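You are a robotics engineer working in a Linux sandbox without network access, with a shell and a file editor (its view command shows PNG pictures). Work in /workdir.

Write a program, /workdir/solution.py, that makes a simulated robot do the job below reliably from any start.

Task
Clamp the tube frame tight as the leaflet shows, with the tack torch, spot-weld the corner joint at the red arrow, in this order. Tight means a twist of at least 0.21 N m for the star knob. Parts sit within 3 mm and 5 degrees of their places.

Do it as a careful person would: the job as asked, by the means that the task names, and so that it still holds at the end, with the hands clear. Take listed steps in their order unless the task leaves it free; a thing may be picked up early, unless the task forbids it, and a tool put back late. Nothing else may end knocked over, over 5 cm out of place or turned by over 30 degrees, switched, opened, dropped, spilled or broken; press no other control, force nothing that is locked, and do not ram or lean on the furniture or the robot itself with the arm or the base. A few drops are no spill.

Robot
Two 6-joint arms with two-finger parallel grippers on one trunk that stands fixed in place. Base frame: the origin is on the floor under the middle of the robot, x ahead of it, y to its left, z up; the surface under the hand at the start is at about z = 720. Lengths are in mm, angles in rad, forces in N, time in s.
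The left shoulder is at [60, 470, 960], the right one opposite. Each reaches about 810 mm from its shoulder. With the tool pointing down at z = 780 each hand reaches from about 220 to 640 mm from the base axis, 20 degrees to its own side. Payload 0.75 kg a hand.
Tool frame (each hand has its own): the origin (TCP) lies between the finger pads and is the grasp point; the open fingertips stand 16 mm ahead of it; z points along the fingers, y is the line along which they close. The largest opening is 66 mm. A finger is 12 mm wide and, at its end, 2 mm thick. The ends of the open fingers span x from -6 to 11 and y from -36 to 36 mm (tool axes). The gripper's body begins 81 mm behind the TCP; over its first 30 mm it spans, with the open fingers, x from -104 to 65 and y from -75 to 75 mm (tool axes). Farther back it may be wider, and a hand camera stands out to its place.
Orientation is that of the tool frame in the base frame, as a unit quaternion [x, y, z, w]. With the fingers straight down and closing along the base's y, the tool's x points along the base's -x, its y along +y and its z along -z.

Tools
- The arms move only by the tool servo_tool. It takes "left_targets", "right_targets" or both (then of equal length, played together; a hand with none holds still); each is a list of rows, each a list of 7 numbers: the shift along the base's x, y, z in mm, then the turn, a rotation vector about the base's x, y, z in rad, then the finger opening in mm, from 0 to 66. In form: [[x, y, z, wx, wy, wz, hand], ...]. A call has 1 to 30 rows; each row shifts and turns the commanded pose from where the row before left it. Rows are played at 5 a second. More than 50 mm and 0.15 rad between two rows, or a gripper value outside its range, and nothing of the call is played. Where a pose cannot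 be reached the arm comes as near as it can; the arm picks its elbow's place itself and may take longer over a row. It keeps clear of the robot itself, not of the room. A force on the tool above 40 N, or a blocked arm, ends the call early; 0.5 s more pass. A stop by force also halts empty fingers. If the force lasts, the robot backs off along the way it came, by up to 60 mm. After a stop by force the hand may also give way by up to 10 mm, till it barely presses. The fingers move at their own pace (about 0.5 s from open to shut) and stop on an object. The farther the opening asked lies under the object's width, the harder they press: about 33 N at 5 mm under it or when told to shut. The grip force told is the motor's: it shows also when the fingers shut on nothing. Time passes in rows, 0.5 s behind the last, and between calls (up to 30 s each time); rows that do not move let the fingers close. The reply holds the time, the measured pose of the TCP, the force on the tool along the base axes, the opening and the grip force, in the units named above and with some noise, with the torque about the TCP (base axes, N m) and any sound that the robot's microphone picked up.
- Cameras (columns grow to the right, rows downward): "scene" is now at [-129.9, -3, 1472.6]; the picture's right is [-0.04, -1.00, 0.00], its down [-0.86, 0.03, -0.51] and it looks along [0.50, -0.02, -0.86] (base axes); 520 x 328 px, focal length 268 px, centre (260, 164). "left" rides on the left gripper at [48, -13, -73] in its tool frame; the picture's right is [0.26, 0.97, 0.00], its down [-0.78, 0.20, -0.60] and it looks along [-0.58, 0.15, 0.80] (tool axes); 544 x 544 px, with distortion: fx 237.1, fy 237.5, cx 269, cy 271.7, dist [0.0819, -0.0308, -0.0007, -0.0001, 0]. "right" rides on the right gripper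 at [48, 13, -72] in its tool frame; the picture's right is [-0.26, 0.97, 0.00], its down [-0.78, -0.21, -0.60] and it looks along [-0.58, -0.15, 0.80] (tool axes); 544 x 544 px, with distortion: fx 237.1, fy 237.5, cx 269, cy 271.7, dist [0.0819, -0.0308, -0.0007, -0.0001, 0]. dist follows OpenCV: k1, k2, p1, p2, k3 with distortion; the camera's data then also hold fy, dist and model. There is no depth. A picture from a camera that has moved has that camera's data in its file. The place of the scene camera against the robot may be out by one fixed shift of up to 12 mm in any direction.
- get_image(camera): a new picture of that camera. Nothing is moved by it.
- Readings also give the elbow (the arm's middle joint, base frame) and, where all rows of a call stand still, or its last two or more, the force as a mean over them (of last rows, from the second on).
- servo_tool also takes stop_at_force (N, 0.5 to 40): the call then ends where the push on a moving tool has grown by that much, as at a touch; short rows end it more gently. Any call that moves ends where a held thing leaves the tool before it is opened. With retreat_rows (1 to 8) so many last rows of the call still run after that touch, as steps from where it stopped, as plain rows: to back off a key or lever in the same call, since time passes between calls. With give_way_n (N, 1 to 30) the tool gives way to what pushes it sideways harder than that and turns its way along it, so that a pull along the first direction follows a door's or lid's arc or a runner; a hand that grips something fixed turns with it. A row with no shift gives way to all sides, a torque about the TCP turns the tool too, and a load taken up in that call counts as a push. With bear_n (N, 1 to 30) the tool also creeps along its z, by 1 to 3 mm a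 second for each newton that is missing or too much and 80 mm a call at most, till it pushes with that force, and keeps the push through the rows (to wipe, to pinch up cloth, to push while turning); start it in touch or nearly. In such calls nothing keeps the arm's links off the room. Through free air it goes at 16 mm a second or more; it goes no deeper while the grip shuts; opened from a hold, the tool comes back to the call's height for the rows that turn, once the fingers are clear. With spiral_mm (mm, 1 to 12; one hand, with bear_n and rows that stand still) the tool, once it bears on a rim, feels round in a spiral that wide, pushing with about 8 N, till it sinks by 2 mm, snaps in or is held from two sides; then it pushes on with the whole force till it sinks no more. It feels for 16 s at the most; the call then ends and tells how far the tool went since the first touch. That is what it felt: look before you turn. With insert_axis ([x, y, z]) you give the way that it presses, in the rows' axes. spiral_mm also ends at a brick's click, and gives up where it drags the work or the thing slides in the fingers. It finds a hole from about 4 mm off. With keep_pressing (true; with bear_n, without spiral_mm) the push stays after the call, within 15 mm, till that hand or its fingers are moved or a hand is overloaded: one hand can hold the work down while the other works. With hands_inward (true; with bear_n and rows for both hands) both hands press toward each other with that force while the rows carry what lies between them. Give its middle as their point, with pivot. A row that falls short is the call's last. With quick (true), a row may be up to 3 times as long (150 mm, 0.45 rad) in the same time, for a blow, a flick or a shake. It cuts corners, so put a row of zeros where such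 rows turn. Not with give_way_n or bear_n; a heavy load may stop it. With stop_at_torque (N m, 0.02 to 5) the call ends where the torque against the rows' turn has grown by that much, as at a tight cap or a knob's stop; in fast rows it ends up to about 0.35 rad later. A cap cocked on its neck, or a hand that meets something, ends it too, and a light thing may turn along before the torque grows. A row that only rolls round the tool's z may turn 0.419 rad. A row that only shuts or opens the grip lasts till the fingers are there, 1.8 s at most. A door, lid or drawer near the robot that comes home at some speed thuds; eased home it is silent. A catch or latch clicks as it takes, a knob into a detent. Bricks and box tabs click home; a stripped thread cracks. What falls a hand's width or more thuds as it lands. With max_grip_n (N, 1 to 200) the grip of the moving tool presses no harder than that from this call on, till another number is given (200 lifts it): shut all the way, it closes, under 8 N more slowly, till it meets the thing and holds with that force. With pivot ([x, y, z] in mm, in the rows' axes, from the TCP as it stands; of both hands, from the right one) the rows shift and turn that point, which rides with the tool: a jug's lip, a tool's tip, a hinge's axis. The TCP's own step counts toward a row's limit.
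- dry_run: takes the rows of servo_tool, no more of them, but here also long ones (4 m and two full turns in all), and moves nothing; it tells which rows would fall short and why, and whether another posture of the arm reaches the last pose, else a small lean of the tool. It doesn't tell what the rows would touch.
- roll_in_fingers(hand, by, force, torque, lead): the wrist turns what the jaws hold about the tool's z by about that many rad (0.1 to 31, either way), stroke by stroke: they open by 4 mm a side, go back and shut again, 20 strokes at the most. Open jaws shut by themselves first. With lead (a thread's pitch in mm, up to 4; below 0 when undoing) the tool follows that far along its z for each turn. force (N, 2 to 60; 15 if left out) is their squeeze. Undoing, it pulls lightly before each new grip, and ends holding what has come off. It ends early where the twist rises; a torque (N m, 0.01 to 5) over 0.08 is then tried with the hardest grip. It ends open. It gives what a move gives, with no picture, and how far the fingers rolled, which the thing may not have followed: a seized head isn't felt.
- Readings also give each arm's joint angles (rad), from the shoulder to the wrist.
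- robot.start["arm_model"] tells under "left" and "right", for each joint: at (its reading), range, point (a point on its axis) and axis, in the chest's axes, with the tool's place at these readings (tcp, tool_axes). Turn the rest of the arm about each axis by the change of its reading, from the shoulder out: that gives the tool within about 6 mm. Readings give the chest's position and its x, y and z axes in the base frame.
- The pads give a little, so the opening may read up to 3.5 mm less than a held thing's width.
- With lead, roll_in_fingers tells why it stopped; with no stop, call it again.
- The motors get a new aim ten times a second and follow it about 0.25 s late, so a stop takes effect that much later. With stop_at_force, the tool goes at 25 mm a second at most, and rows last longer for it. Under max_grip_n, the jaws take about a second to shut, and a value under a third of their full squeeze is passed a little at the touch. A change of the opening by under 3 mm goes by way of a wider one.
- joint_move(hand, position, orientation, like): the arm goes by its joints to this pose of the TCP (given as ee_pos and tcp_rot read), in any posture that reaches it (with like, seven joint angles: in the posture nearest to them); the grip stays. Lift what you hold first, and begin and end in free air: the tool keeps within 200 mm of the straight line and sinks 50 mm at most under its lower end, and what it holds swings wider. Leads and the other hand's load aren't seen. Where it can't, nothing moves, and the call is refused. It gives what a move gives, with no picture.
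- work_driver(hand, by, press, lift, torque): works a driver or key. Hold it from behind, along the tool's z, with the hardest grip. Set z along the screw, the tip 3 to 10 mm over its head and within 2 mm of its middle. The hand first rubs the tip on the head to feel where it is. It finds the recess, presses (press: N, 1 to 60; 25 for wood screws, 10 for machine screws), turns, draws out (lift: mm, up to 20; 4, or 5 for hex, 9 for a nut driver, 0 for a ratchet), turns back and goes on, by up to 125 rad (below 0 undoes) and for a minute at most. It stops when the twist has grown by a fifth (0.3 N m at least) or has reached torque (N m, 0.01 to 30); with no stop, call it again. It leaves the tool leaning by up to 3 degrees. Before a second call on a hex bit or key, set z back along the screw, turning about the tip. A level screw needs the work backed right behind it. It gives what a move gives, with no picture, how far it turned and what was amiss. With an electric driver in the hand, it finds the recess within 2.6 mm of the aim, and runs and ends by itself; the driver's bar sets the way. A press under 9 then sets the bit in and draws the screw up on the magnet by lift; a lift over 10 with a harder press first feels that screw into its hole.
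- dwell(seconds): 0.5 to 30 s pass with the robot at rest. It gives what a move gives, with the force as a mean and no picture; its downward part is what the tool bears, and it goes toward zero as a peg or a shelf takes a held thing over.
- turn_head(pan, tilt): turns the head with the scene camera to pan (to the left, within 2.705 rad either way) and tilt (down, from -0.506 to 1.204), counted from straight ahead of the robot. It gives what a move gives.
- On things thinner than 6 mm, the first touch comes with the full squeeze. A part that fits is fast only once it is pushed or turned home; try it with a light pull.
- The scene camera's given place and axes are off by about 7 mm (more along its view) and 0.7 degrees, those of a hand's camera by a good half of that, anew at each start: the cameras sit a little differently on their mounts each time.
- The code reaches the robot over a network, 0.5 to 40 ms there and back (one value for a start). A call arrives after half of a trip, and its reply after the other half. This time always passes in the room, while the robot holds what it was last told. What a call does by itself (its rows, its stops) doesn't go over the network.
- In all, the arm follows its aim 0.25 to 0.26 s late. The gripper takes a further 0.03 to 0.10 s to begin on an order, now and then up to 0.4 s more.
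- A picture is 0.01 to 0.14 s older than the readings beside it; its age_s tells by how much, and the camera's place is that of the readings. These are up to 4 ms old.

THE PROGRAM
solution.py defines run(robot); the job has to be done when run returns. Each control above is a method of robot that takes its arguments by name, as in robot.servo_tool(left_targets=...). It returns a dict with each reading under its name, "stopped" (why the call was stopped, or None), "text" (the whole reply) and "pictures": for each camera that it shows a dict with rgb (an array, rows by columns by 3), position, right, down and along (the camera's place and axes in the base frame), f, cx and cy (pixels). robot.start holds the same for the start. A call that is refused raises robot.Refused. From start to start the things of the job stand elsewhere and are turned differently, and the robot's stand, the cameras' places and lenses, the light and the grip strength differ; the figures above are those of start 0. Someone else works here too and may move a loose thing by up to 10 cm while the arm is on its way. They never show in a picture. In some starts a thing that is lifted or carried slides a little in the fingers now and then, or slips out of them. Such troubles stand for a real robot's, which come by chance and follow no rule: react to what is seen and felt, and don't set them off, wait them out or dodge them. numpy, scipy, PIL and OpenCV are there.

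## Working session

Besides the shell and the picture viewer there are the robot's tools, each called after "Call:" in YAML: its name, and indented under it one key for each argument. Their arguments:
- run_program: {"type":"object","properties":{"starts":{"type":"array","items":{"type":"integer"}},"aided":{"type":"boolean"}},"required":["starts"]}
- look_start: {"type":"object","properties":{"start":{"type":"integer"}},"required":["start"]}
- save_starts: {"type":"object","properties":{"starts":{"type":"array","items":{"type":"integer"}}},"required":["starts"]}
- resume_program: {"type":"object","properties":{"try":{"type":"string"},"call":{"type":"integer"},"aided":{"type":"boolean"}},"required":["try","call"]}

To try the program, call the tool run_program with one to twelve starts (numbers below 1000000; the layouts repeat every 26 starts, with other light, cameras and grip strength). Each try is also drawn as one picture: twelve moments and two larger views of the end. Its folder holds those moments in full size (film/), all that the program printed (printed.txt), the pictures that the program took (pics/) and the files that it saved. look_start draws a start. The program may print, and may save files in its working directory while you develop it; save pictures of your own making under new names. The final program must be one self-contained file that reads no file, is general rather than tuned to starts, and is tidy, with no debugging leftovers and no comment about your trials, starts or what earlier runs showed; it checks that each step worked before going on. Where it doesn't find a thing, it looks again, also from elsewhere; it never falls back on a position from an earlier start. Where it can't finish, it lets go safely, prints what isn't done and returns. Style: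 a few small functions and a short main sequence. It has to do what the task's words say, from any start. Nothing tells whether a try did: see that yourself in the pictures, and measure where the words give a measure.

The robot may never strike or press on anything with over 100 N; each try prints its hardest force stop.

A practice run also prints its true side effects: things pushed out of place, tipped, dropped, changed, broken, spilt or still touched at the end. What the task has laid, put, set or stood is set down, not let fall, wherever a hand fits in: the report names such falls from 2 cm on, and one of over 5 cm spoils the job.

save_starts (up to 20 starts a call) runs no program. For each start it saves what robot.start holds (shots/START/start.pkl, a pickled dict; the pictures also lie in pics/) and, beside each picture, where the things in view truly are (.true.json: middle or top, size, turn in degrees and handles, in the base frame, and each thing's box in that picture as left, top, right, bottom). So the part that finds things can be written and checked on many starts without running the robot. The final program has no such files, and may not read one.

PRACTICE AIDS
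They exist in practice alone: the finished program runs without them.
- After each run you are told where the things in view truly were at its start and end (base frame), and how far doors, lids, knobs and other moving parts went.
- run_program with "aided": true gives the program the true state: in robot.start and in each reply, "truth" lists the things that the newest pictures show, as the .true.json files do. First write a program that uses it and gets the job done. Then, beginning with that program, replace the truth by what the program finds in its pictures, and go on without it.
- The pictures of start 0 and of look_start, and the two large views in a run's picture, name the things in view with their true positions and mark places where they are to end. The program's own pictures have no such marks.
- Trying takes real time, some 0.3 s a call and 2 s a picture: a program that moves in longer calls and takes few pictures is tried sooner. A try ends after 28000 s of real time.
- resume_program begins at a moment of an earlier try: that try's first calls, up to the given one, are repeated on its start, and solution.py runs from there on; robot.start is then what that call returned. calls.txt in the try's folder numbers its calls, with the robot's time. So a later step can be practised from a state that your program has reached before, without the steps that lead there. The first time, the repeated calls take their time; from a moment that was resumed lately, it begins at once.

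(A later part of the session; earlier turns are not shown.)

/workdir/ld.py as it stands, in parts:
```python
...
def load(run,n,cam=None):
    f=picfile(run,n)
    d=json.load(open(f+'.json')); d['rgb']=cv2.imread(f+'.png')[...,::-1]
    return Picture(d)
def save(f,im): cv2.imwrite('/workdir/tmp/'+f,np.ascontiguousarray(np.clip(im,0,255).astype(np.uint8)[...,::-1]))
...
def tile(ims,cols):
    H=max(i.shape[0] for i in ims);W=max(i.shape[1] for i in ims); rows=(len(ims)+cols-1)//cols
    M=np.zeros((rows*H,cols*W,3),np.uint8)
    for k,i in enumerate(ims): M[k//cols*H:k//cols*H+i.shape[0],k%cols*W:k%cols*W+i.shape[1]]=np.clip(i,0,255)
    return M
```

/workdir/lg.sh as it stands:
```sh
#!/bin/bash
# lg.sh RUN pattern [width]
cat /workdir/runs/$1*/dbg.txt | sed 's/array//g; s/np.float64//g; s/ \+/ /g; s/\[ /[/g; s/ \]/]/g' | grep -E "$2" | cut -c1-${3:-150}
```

```bash
cd /workdir && ./lg.sh 051_start42 "AGAIN|survey|LEG|cut|refind.* tube 0\.[0-4]|check" 230 | cut -c1-200; echo;  ./lg.sh 051_start35 "AGAIN|survey|LEG|cut" 230 | head -8; ./lg.sh 051_start33 "AGAIN|cut" 230; ./lg.sh 051_start43 "AGAIN|cut|refind.* 0\.[0-4]" 230;
```

```text
[4 4s] survey [('lon', 50, 236, -2, 1, 1.0), ('lon', 2, 296, -2, 0, 1.0), ('cla', 13, 531, -7, 163, 1.0), ('sho', 157, -272, -2, 140, 1.0), ('sho', -6, -225, -2, 10, 1.0), ('sho', -37, -279, -2, 12, 1
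[50 96s] survey [('lon', 50, 236, -2, 1, 1.0), ('lon', 2, 296, -2, 180, 1.0), ('cla', 13, 531, -7, 163, 1.0), ('sho', 157, -272, -2, 140, 1.0), ('sho', -6, -225, -2, 10, 1.0), ('sho', -37, -279, -2, 1
[62 116s] LEG long tube [-90. 0.] from [50. 236. -2.] left s 0.0 lean -10.0 cost [1.35 0.1 1.17] True
[86 150s] check 0.84 (598, 588, 0, 0) [-0.01 0.24 -0.79 -0.01 0.24 -1.12] T-err [0.24 0. -0.96] yaw -0.0 tilt 0/0.1
[86 150s] LEG long tube [90. 0.] from [2. 296. -2.] left s 0.0 lean -20.0 cost [2.97 0.71 1.48] True
[111 184s] check 0.84 (501, 440, 0, 0) [-0. 0.21 -1.44 -0.01 0.44 -1.6] T-err [-0.32 -0. -1.52] yaw 0.0 tilt 0/0.0
[111 184s] LEG cross tube [0. -150.] from [-69. 334. -2.] left s -20.0 lean 0.0 cost [14.04 0.38 2.22] [-58. -50. 17.8]
[127 212s] LEG cross tube [0. -150.] from [-58. -50. 18.] right s -20.0 lean 0.0 cost [4.1 2.21 1.21] True
[159 258s] check 0.84 (270, 260, 0, 0) [0.05 0.13 -1.42 0.04 -0.27 -0.7] T-err [0. -0.07 -1.06] yaw -0.1 tilt 0/0.3
[159 258s] LEG cross tube [0. 150.] from [-52. 376. -2.] left s -20.0 lean -10.0 cost [1.91 0.06 1.17] True
[170 275s] cut short left stopped in row 7 (left hand): the held thing left the tool; the commanded pose is now the measured one t: 275.1
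[170 275s] AGAIN the cross tube slipped out
[174 280s] survey [('cla', 13, 531, -7, 163, 1.0), ('cro', -64, 379, -2, 178, 1.0), ('sho', 157, -272, -2, 140, 1.0), ('sho', -6, -225, -2, 10, 1.0), ('sho', -38, -279, -2, 12, 1.0), ('sho', -134, -20
[174 280s] LEG cross tube [0. 150.] from [-64. 379. -2.] left s -20.0 lean -10.0 cost [1.9 0.05 1.17] True
[198 311s] check 0.84 (324, 322, 0, 0) [0.02 -0.28 -1.06 0.02 -0.09 -0.72] T-err [-1. -0.18 -0.89] yaw 0.1 tilt 0/0.1
[198 311s] LEG cross tube [0. -50.] from [146. 366. -2.] left s -20.0 lean 0.0 cost [2.75 0.07 2.] True
[237 364s] check 0.84 (295, 283, 0, 0) [0.07 0.05 -2.09 0.06 -0.02 -1.05] T-err [0. 0.02 -1.57] yaw -0.0 tilt 0/0.4
[237 364s] LEG cross tube [0. 50.] from [127. 441. -2.] left s -20.0 lean -10.0 cost [1.94 0.06 1.2] True
[264 405s] check 0.84 (270, 270, 0, 0) [0.03 0.44 -0.89 0.03 0.36 -0.37] T-err [-1. 0.4 -0.63] yaw -0.0 tilt 0/0.2
[264 405s] LEG short tube [35. 100.] from [-6. -225. -2.] right s 0.0 lean -20.0 cost [11.48 0.12 0.53] [-28. 0. 17.8]
[283 439s] LEG short tube [35. 100.] from [-28. 0. 18.] left s 12.0 lean -20.0 cost [3.44 0.49 1.99] True
[315 490s] check 0.62 (162, 100, 0, 0) [0.08 -0.98 5.91 0.08 -0.17 6.54] T-err [0.43 1. 3.22] yaw -0.4 tilt 60/0.5
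[315 490s] AGAIN the short tube is not in its seat
[317 495s] survey [('cla', 13, 531, -7, 163, 1.0), ('sho', 157, -272, -2, 140, 1.0), ('sho', -38, -279, -2, 12, 1.0), ('sho', -134, -200, -2, 178, 1.0), ('sho', -125, -268, -2, 89, 1.0), ('sho', -86, 
[317 495s] LEG short tube [35. 100.] from [34. 100. 16.] left s 12.0 lean -20.0 cost [4.07 1.12 1.99] True
[323 506s] refind short tube 0.46 (54, 25, 0, 0) [-0. 1.66 0. -0. -0. 0.05] T-err [1.33 1.09 6.45] yaw -0.2 tilt 60/0.0
[323 506s] AGAIN the short tube is not where it was
[325 511s] survey [('cla', 13, 531, -7, 163, 1.0), ('sho', 157, -272, -2, 140, 1.0), ('sho', -37, -279, -2, 12, 1.0), ('sho', -134, -200, -2, 178, 1.0), ('sho', -125, -268, -2, 89, 1.0), ('sho', -86, 
[325 511s] LEG short tube [35. 100.] from [-134. -200. -2.] right s -24.0 lean -20.0 cost [13.15 0.83 1.14] [-28. 0. 17.8]
[344 547s] LEG short tube [35. 100.] from [-28. 0. 18.] left s 12.0 lean -20.0 cost [3.44 0.49 1.99] True
[406 640s] check 0.78 (135, 105, 0, 0) [0.74 -0.21 0.99 0.56 -1.78 6.11] T-err [-0.99 1. 3.53] yaw -1.1 tilt 90/3.7
[406 640s] AGAIN the short tube is not in its seat
[408 645s] survey [('cla', 13, 531, -7, 163, 1.0), ('sho', 157, -272, -2, 140, 1.0), ('sho', -37, -279, -2, 12, 1.0), ('sho', -125, -268, -2, 89, 1.0), ('sho', -86, -421, -2, 26, 1.0), ('sho', 36, 100
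[408 645s] LEG short tube [35. 100.] from [36. 100. 30.] left s 12.0 lean -10.0 cost [5.07 1.06 3.75] True
[469 726s] check 0.65 (94, 61, 0, 0) [-0.02 2.28 3.44 -0.05 0.25 3.17] T-err [-1.27 -1. 3.3] yaw -1.5 tilt 90/0.2
[469 726s] AGAIN the short tube is not in its seat
[471 732s] survey [('cla', 13, 531, -7, 163, 1.0), ('sho', 157, -272, -2, 140, 1.0), ('sho', -37, -279, -2, 12, 1.0), ('sho', -125, -268, -2, 89, 1.0), ('sho', -86, -421, -2, 26, 1.0), ('sho', 37, 99,
[471 732s] LEG short tube [35. 100.] from [34. 100. 14.] left s 12.0 lean -10.0 cost [7.3 2.94 4.09] True
[477 744s] refind short tube 0.48 (54, 26, 0, 0) [0. -0.63 0. 0. -0. 1.79] T-err [0.47 -0.32 5.52] yaw 0.1 tilt 90/6.2
[477 744s] AGAIN the short tube is not where it was
[479 748s] survey [('cla', 13, 531, -7, 163, 1.0), ('sho', 157, -272, -2, 140, 1.0), ('sho', -37, -279, -2, 12, 1.0), ('sho', -125, -268, -2, 89, 1.0), ('sho', -86, -421, -2, 26, 1.0), ('sho', 73, 116
[479 748s] LEG short tube [35. 100.] from [73. 116. 30.] left s 12.0 lean -10.0 cost [4.86 0.5 4.09] True
[483 757s] refind short tube 0.27 (135, 36, 0, 0) [-1.92 -7.39 3.26 -0. -6.69 3.81] T-err [42.44 14.74 3.26] yaw 7.1 tilt 0/6.7
[483 757s] AGAIN the short tube is not where it was
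[485 762s] survey [('cla', 13, 531, -7, 163, 1.0), ('sho', 157, -272, -2, 140, 1.0), ('sho', -37, -279, -2, 12, 1.0), ('sho', -125, -268, -2, 89, 1.0), ('sho', -86, -421, -2, 26, 1.0), ('sho', -48, 14
[485 762s] LEG short tube [35. 100.] from [-48. 145. 30.] left s 12.0 lean -10.0 cost [4.77 0.41 4.09] True
[550 852s] check 0.57 (79, 45, 0, 0) [-0.75 1.51 6.82 -1.15 -0.95 -0.68] T-err [-0.26 -1. 3.02] yaw -1.8 tilt 90/5.5
[550 852s] AGAIN the short tube is not in its seat
[552 857s] survey [('cla', 13, 531, -7, 163, 1.0), ('sho', 157, -272, -2, 140, 1.0), ('sho', -38, -279, -2, 12, 1.0), ('sho', -125, -268, -2, 89, 1.0), ('cro', 31, 234, 10, 95, 1.0), ('sho', -86, -421
[552 857s] LEG short tube [35. 100.] from [34. 100. 13.] left s 12.0 lean -10.0 cost [7.46 3.69 3.51] True
[558 870s] refind short tube 0.48 (54, 26, 0, 0) [-0. 0.63 0. -0. 0. 1.24] T-err [0.31 -0.32 5.02] yaw 0.0 tilt 90/4.1
[558 870s] AGAIN the short tube is not where it was
[560 874s] survey [('cla', 13, 531, -7, 163, 1.0), ('sho', 157, -272, -2, 140, 1.0), ('sho', -37, -279, -2, 12, 1.0), ('sho', -125, -268, -2, 89, 1.0), ('cro', 31, 234, 10, 95, 1.0), ('sho', -86, -421
[560 874s] LEG short tube [35. 100.] from [73. 115. 30.] left s 12.0 lean -10.0 cost [4.27 0.5 3.51] True
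[564 883s] refind short tube 0.29 (162, 47, 0, 0) [0.02 3.79 0.23 0. -0.81 -0.23] T-err [30.89 7.41 0.23] yaw 2.9 tilt 0/0.8
[564 883s] AGAIN the short tube is not where it was
[566 888s] survey [('cla', 13, 531, -7, 163, 1.0), ('sho', 157, -272, -2, 140, 1.0), ('sho', -37, -279, -2, 12, 1.0), ('sho', -125, -268, -2, 89, 1.0), ('sho', -86, -421, -2, 26, 1.0), ('sho', 73, 115
[566 888s] LEG short tube [35. 100.] from [73. 115. 30.] left s 12.0 lean -10.0 cost [4.27 0.5 3.51] True
[570 897s] refind short tube 0.28 (162, 45, 0, 0) [0.03 3.99 0.57 0. -0.36 -0.12] T-err [30.69 7.51 0.57] yaw 2.9 tilt 0/0.4
[570 897s] AGAIN the short tube is not where it was

[4 3s] survey [('lon', 17, 274, -2, 176, 1.0), ('lon', -9, 225, -2, 1, 1.0), ('cro', 140, 328, -2, 180, 1.0), ('cro', 116, 388, -2, 11, 1.0), ('cro', -87, 327, -2, 3, 1.0), ('sho', 178, -210, -2, 21, 1.0), ('sho', 107, -327, -2, 6
[50 97s] survey [('lon', 17, 274, -2, 176, 1.0), ('lon', -9, 225, -2, 1, 1.0), ('cro', 140, 328, -2, 0, 1.0), ('cro', 116, 388, -2, 11, 1.0), ('cro', -87, 327, -2, 2, 1.0), ('sho', 177, -210, -2, 21, 1.0), ('sho', 107, -327, -2, 6
[54 104s] LEG long tube [-90. 0.] from [-9. 225. -2.] left s 0.0 lean -20.0 cost [3.51 0.36 2.37] True
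[68 127s] cut short left stopped in row 9 (left hand): the held thing left the tool; the commanded pose is now the measured one t: 127.2
[68 127s] AGAIN the long tube slipped out
[73 138s] survey [('lon', -8, 250, -2, 176, 1.0), ('lon', 17, 276, -2, 177, 1.0), ('cro', 140, 328, -2, 180, 1.0), ('cro', 116, 388, -2, 11, 1.0), ('cro', -87, 327, -2, 3, 1.0), ('sho', 178, -210, -2, 21, 1.0), ('sho', 107, -327, 
[73 138s] AGAIN no long tube is within reach
[74 138s] survey [('lon', -8, 250, -2, 176, 1.0), ('lon', 17, 276, -2, 177, 1.0), ('cro', 140, 328, -2, 180, 1.0), ('cro', 116, 388, -2, 11, 1.0), ('cro', -87, 327, -2, 3, 1.0), ('sho', 178, -210, -2, 21, 1.0), ('sho', 107, -327, 
[295 484s] cut short right stopped in row 9 (right hand): the held thing left the tool; the commanded pose is now the measured one t: 484.2
[295 484s] AGAIN the short tube slipped out
[64 124s] refind long tube 1.0 (310, 310, 8, 8) [-0.57 -0.03 -0. 0. -0. 0.19] T-err [1.06 0.3 -0.] yaw -0.2 tilt 0/0.0
[66 126s] refind long tube 1.0 (158, 158, 8, 8) [0.16 -0.06 0. -0. 0. 0.07] T-err [0.9 0.38 -0.] yaw -0.1 tilt 0/0.0
[93 174s] refind long tube 0.97 (272, 265, 8, 8) [1.47 0.99 -0. 0. 0. 0.26] T-err [-1.48 -1.29 -0.] yaw 0.3 tilt 0/0.0
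[95 176s] refind long tube 0.93 (227, 210, 8, 8) [0.6 -0.08 -0. 0. 0. -0.04] T-err [-2.08 -1.22 -0.] yaw 0.2 tilt 0/0.0
[114 208s] refind long tube 1.0 (157, 157, 8, 8) [-0.33 0.23 -0. 0. -0. -0.05] T-err [1.14 1.67 -0.] yaw -0.2 tilt 0/0.0
[142 249s] refind cross tube 0.98 (162, 159, 16, 15) [1.55 1.36 0. -0. 0. 0.02] T-err [-0.85 -1.25 0.] yaw -0.2 tilt 0/0.0
[144 251s] refind cross tube 0.0 (162, 159, 16, 15) [0. 0. 0. 0. 0. -0.] T-err [-15.85 -49.25 0.] yaw -0.2 tilt 0/0.0
[144 251s] AGAIN the cross tube is not where it was
[148 264s] refind cross tube 0.99 (162, 161, 16, 15) [1.62 1.58 0. -0. 0. 0.14] T-err [-0.64 -0.96 0.] yaw 0.1 tilt 0/0.0
[150 266s] refind cross tube 0.7 (108, 89, 16, 8) [0.05 0.03 -0. 0. 0. 0.3] T-err [-0.69 -0.99 -0.] yaw 0.4 tilt 0/0.0
[170 298s] refind cross tube 0.7 (108, 101, 16, 8) [-0.9 -0.21 -0. -0. 0. 0.13] T-err [-0.31 0.58 -0.] yaw -0.2 tilt 0/0.0
[193 332s] refind cross tube 0.97 (162, 157, 16, 16) [-0.76 -1.44 -0. -0. 0. 0.18] T-err [-0.19 -1.06 -0.] yaw 0.0 tilt 0/0.0
[195 334s] refind cross tube 0.79 (108, 89, 16, 9) [-0. 0.25 -0. -0. -0. -0.2] T-err [-0.19 -0.81 -0.] yaw -0.2 tilt 0/0.0
[254 418s] refind cross tube 0.7 (162, 162, 16, 8) [0.11 -0.69 -0. 0. 0. 0.18] T-err [-0.23 0.33 -0.] yaw 0.5 tilt 0/0.0
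[256 420s] refind cross tube 0.7 (162, 156, 16, 8) [0.39 0.05 -0. 0. -0. 0.03] T-err [-0.63 0.33 -0.] yaw 0.5 tilt 0/0.0
[274 459s] refind cross tube 0.99 (162, 161, 16, 16) [-4.17 0.67 -0. -0. 0. 0.04] T-err [-0.67 -0.17 -0.] yaw 0.0 tilt 0/0.0
[276 461s] refind cross tube 0.7 (97, 91, 16, 8) [1.09 0.03 -0. 0. -0. 0.04] T-err [-0.7 0.92 -0.] yaw 0.1 tilt 0/0.0
[301 500s] refind cross tube 0.96 (162, 155, 16, 13) [-0.92 0.13 -0. 0. -0. 0.2] T-err [-0.4 -0.94 -0.] yaw -0.0 tilt 0/0.0
[303 502s] refind cross tube 0.74 (108, 80, 16, 10) [0.6 0.09 -0. 0. -0. 0.06] T-err [-1.01 -1.03 -0.] yaw 0.0 tilt 0/0.0
[319 530s] refind cross tube 0.94 (162, 152, 16, 16) [5.47 0.74 -0. 0. -0. 0.] T-err [-0.26 -0.47 -0.] yaw 0.0 tilt 0/0.0
[321 532s] refind cross tube 0.96 (103, 99, 16, 15) [0.33 -0.1 -0. -0. 0. 0.16] T-err [-0.36 -0.81 -0.] yaw 0.2 tilt 0/0.0
[345 566s] refind short tube 1.0 (81, 81, 16, 16) [0.92 -1.03 -0. 0. -0. 0.76] T-err [-0.6 0.54 -0.] yaw 0.3 tilt 0/0.0
[347 568s] refind short tube 1.0 (54, 54, 16, 16) [-0.24 -0.24 -0. -0. -0. 0.01] T-err [-0.32 0.74 -0.] yaw 0.3 tilt 0/0.0
[370 604s] refind short tube 0.7 (81, 81, 16, 8) [0.58 -0.32 -0. 0. -0. -0.15] T-err [0.84 0.33 -0.] yaw 0.3 tilt 0/0.0
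[372 607s] refind short tube 0.7 (46, 46, 16, 8) [-0.7 -0.76 -0. -0. 0. 0.] T-err [1.82 0.66 -0.] yaw 0.3 tilt 0/0.0
[397 642s] refind short tube 1.0 (81, 81, 16, 12) [-1.02 -1.1 -0. 0. -0. 0.5] T-err [0.54 0.35 -0.] yaw -0.1 tilt 0/0.0
[427 684s] refind short tube 0.7 (81, 81, 16, 8) [-0.04 -1.48 -0. 0. -0. -0.06] T-err [0.16 1.47 -0.] yaw 0.3 tilt 0/0.0
[429 686s] refind short tube 0.7 (52, 51, 16, 8) [-0.57 -0.38 -0. -0. 0. 0.05] T-err [0.71 1.89 -0.] yaw 0.3 tilt 0/0.0
[453 719s] refind short tube 0.7 (81, 81, 16, 8) [1.3 0.93 -0. -0. 0. 0.04] T-err [-1.2 1.76 -0.] yaw -0.4 tilt 0/0.0
[455 721s] refind short tube 0.7 (81, 81, 16, 8) [-0.2 0.23 -0. -0. -0. 0.03] T-err [-1.36 1.5 -0.] yaw -0.4 tilt 0/0.0
[482 766s] refind short tube 0.79 (73, 73, 16, 9) [-0.23 0.15 -0. -0. -0. 0.08] T-err [-1.57 0.4 -0.] yaw -0.4 tilt 0/0.0
[508 817s] refind clamp bar 0.84 (309, 309, 57, 34) [-0.78 -0.46 -0. -0. -0. 0.39] T-err [0.37 -1. -0.] yaw 0.3 tilt 0/0.0
[510 819s] refind clamp bar 0.42 (174, 172, 43, 13) [-0.29 -0.01 -0. 0. -0. 0.] T-err [0.66 -1.07 -0.] yaw 0.3 tilt 0/0.0
[510 819s] AGAIN the clamp bar is not where it was
[514 836s] refind clamp bar 0.79 (308, 308, 57, 32) [-0.6 -0.47 -0. -0. -0. 0.4] T-err [0.26 -1.06 -0.] yaw 0.3 tilt 0/0.0
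[516 838s] refind clamp bar 1.0 (170, 170, 33, 33) [2.93 -0.34 -0. 0. -0. 0.05] T-err [-2.49 0.02 -0.] yaw 0.3 tilt 0/0.0
[533 868s] refind clamp bar 1.0 (290, 290, 57, 44) [6.49 1.65 -0. 0. -0. 1.23] T-err [-0.35 0.51 -0.] yaw 0.2 tilt 0/0.0
[535 870s] refind clamp bar 1.0 (158, 158, 33, 33) [0.86 -0.27 -0. -0. -0. -0.05] T-err [-0.6 -0.35 -0.] yaw 0.2 tilt 0/0.0
[562 910s] refind star knob 0.84 (24, 24, 0, 0) [0. 0.16 -0. 0. -0. -0.] T-err [-2.5 1.45 -0.] yaw -87.0 tilt 0/0.0
[733 1239s] refind star knob 0.84 (24, 22, 0, 0) [0.14 0.2 -0. 0. -0. 0.] T-err [-4.36 -0.51 -0.] yaw -47.0 tilt 0/0.0
[750 1270s] refind star knob 0.84 (24, 24, 0, 0) [5.63 0.71 0. 0. -0. -0.] T-err [0.43 0.47 0.] yaw -16.0 tilt 0/0.0
[752 1272s] refind star knob 0.84 (24, 24, 0, 0) [0.06 0.28 -0. 0. -0. 0.] T-err [0.7 0.56 -0.] yaw -16.0 tilt 0/0.0
[879 1542s] refind tack torch 0.97 (261, 254, 99, 91) [-2.59 1.58 -0.81 0. -0.01 0.19] T-err [27.54 0.48 21.39] yaw -0.0 tilt 0/0.0
[881 1544s] refind tack torch 0.97 (124, 120, 20, 20) [0.07 0.23 -0. 0. 0. 0.03] T-err [27.61 0.72 21.39] yaw -0.0 tilt 0/0.0
```

```bash
cd /workdir && ./lg.sh 051_start28 "^\[(40[5-9]|41[0-9]|42[0-5]|49[6-9]|50[0-9]|51[0-8]|54[5-9]|55[0-9]|56[0-6]) " 150; echo; ./lg.sh 051_start42 "^\[(29[0-9]|30[0-9]|31[0-5]) " 150;  echo; ./lg.sh 051_start29 "^\[(24[5-9]|25[0-9]|26[01]|45[0-9]|46[0-6]) " 150
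```

```text
[406 707s] gripped 19.0 [-0.89 -1.5 -0.48] 23.9
[408 709s] watch 0.7 (34, 34, 16, 8) [-1.92 0.75 -0.17 0. -0.15 -0.32] T-err [1.15 1.08 -1.01] yaw -0.1 tilt 0/0.5
[410 715s] watch 1.0 (34, 34, 8, 8) [-0.98 -0. -0.08 0. 0.25 0.] T-err [-0.29 0.12 -0.59] yaw 0.1 tilt 0/0.2
[412 716s] watch 0.84 (34, 32, 0, 0) [0. -0. 0.06 0. 0.28 0.] T-err [0.69 -0.87 -0.9] yaw 0.1 tilt 8/7.4
[412 716s] steer [0.86 -2.56 -5.04 0.86 -2.38 -4.86]
[413 718s] steer [0.49 -0.69 -0.54 0.49 -0.68 0.09]
[415 725s] press [-0.06 1.19 5.83 -0.06 1.37 5.61]
[416 725s] press [0.08 0.84 5.44 0.08 1.22 5.41]
[417 726s] press [0.24 0.36 5.33 0.23 0.96 5.43]
[418 726s] watch 0.84 (34, 34, 0, 0) [0. -0. 0.05 0. 0.18 0.] T-err [0.72 -0.55 -0.69] yaw 0.3 tilt 0/0.1
[418 726s] in? [-0.43 1.51 5.23 -0.43 1.94 5.39]
[425 734s] check 0.6 (135, 81, 0, 0) [0. -3. -7.2 0. -3.09 -7.19] T-err [-5.05 -1. -10.19] yaw -0.1 tilt 31/0.0
[425 734s] AGAIN the short tube is not in its seat
[497 858s] gripped 19.0 [-1.07 -0.05 0.66] 23.5
[499 860s] watch 0.7 (34, 34, 16, 8) [-1.88 0.32 0.05 0. 0.23 0.84] T-err [-1.23 -1.09 0.21] yaw -0.9 tilt 0/0.4
[503 875s] watch 0.84 (34, 30, 0, 0) [0.01 0. -0.53 -0. -0.34 0.] T-err [-0.04 -1.18 -0.03] yaw -0.3 tilt 0/0.3
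[505 877s] watch 0.89 (36, 32, 9, 8) [-1.77 0. -0.54 -0. -0.49 0.] T-err [0.08 -0.11 -0.5] yaw 0.3 tilt 8/7.7
[505 877s] steer [-3.73 0.95 1.46 -3.73 1.37 0.83]
[506 879s] steer [-0.97 0.92 1.16 -0.98 1.19 0.99]
[508 885s] press [-0.8 0.45 5.89 -0.8 1.19 5.56]
[509 886s] press [-0.71 0.47 6.01 -0.71 1.32 5.64]
[510 887s] press [-0.72 0.53 5.78 -0.73 1.43 5.76]
[511 887s] watch 0.84 (34, 33, 0, 0) [0.04 0.01 -0.99 -0. -1.48 -0.01] T-err [0.18 -1.08 -0.62] yaw 0.5 tilt 0/1.3
[511 887s] in? [0.28 0.99 4.64 0.26 1.63 6.13]
[518 894s] check 0.77 (115, 88, 0, 0) [-0.26 -4.81 1.45 -0.31 -3.23 -0.83] T-err [-5.02 -1. -2.69] yaw 0.1 tilt 31/1.7
[518 894s] AGAIN the short tube is not in its seat
[548 945s] gripped 19.0 [1.98 -3.41 -2.5] 23.6
[550 946s] watch 0.81 (37, 30, 0, 0) [0.01 1.15 0.06 -0. 0.2 -0.27] T-err [-1.14 2.3 -4.39] yaw -0.1 tilt 6/1.0
[552 948s] watch 0.84 (37, 35, 1, 1) [-0.45 -0. -0.01 0. 2.65 -0.] T-err [-2.1 0.96 -5.96] yaw -0.0 tilt 6/2.3
[554 950s] watch 0.84 (37, 35, 0, 0) [-0. -0. -0.01 0. 0.76 0.] T-err [-1.66 0.84 -5.61] yaw -0.5 tilt 11/5.4
[554 950s] steer [1.8 1.02 -2.64 1.75 0.31 -0.03]
[556 956s] press [0.78 -2.59 4.64 0.78 -2.55 4.42]
[557 957s] press [0.84 -2.31 4.49 0.84 -2.38 4.48]
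[558 958s] press [0.73 -2.09 4.08 0.73 -2.19 4.4]
[559 958s] watch 0.84 (37, 36, 0, 0) [-0. -0.01 -0.69 0. 0.58 0.01] T-err [-0.98 1.37 -4.79] yaw -0.2 tilt 2/0.5
[559 958s] in? [1.39 -2.92 4.12 1.39 -3.27 4.29]
[566 966s] check 0.6 (135, 81, 0, 0) [0.05 2.33 -8.94 0.05 2.43 -8.58] T-err [-5.38 0. -11.76] yaw 0.1 tilt 36/0.3
[566 966s] AGAIN the short tube is not in its seat

[290 458s] refind short tube 1.0 (135, 135, 16, 16) [-0.84 -1.23 -1.7 0. 0.24 -0.14] T-err [-0.16 0.23 -1.9] yaw -0.1 tilt 0/0.2
[292 460s] refind short tube 1.0 (54, 54, 8, 8) [-0.17 0.13 -0. 0. -0. 0.07] T-err [0.01 0.1 -1.9] yaw -0.1 tilt 0/0.2
[296 464s] gripped 18.9 [-1.2 0.66 1.3] 26.2
[298 466s] watch 1.0 (31, 31, 8, 8) [-0.24 0.18 0.01 -0. 0.08 -0.18] T-err [0.27 0.11 -1.66] yaw 0.4 tilt 0/0.4
[300 470s] watch 1.0 (31, 31, 8, 8) [0.35 -0. 0.03 0. -0.09 -0.] T-err [-0.05 0.11 -2.16] yaw 0.3 tilt 0/0.2
[302 472s] watch 0.94 (31, 29, 8, 8) [0.37 0. 0.2 0. 0.01 -0.] T-err [-0.02 -0.45 -1.79] yaw -0.0 tilt 8/7.2
[302 472s] steer [2.29 2.09 2.06 2.29 2.06 2.]
[303 474s] steer [-0.16 -0.38 0.1 -0.16 -0.4 -0.07]
[305 481s] press [1.27 3.29 5.41 1.27 3.66 5.86]
[306 481s] press [1.37 3.28 5.51 1.37 3.66 5.96]
[307 482s] press [1.43 3.18 5.31 1.42 3.55 5.99]
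[308 482s] watch 0.84 (31, 31, 0, 0) [0. 0. 0.04 -0. 0.84 -0.] T-err [0.61 -0.14 -2.18] yaw 0.2 tilt 1/0.5
[308 482s] in? [1.09 3.52 6.03 1.09 3.84 5.62]
[315 490s] check 0.62 (162, 100, 0, 0) [0.08 -0.98 5.91 0.08 -0.17 6.54] T-err [0.43 1. 3.22] yaw -0.4 tilt 60/0.5
[315 490s] AGAIN the short tube is not in its seat

[246 405s] watch 0.87 (77, 67, 8, 8) [-0.26 -0. 0.1 0. -0.06 0.03] T-err [-4.49 -0.38 0.63] yaw 0.0 tilt 1/3.0
[246 405s] steer [-0.35 0.7 -7.37 -0.36 0.83 -9.33]
[247 406s] steer [0.15 -1.84 5.36 0.15 -2. 5.66]
[248 408s] steer [0.3 -1.74 2.25 0.3 -1.86 3.19]
[250 414s] press [2.78 -1.32 8.55 2.78 -1.28 9.63]
[251 414s] press [4.21 -1.54 7.65 4.2 -1.46 9.38]
[252 415s] press [4.31 -1.44 7.65 4.3 -1.36 9.38]
[253 415s] watch 0.84 (82, 73, 0, 0) [-0.16 0.01 0.77 -0. -6.74 -0.01] T-err [-5.57 -0.68 -2.57] yaw -0.0 tilt 8/7.4
[253 415s] in? [6.38 -0.73 -1.74 5.05 -0.8 18.76]
[261 426s] check 0.84 (270, 260, 0, 0) [1.9 -0.39 -1.49 0.62 1.31 18.58] T-err [-2. -0.54 -1.53] yaw -0.4 tilt 7/7.2
[261 426s] AGAIN the cross tube is not in its seat
[450 714s] watch 0.85 (34, 29, 8, 8) [-2.37 -0. -0.3 0. 0.96 0.] T-err [0.42 1.25 1.02] yaw -0.1 tilt 1/0.9
[452 716s] watch 0.84 (33, 28, 0, 0) [-0. 0. -0.15 -0. 0.86 0.] T-err [0.21 -1.71 1.8] yaw 0.0 tilt 8/7.6
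[452 716s] steer [3.43 -0.89 0.25 3.43 -0.83 0.7]
[453 717s] steer [1.67 -1.25 -2.01 1.67 -1.33 -1.69]
[455 724s] press [0.47 6.74 9.34 0.47 6.65 9.]
[456 725s] press [0.44 6.87 9.44 0.44 6.64 8.84]
[457 725s] press [0.61 6.56 9.33 0.61 6.46 8.87]
[458 725s] watch 0.82 (33, 27, 0, 0) [0. -0. 0.06 0. 1.39 0.] T-err [0.47 -1.09 1.08] yaw -0.0 tilt 2/1.2
[458 725s] in? [-0.05 6.65 9.63 -0.06 6.6 8.52]
[466 735s] check 0.84 (135, 135, 0, 0) [-1.24 0.13 16.03 -3.46 -0.21 -2.55] T-err [-0.04 -0. -2.54] yaw -0.3 tilt 14/13.6
[466 735s] AGAIN the short tube is not in its seat
```

```bash
cd /workdir && cat > tmp/s1.py <<'E'
import sys; sys.path.insert(0,'/workdir')
from show import *
import lib,dbg
ims=[]
for run,n in (('051_start27',475),('051_start29',598),('051_start28',4),('051_start42',4),('051_start35',73),('051_start28',568)):
    run='runs/'+run
    st=pickle.load(open(sorted(glob.glob(run+'/state_*.pkl'))[0],'rb')) if glob.glob(run+'/state_*.pkl') else None
    p=load(run,n)
    ims.append(cv2.resize(p.rgb[40:240,100:440],None,fx=2.2,fy=2.2,interpolation=cv2.INTER_CUBIC))
save('a.png',tile(ims,2))
E
python3 tmp/s1.py
```

```text
(no output)
```

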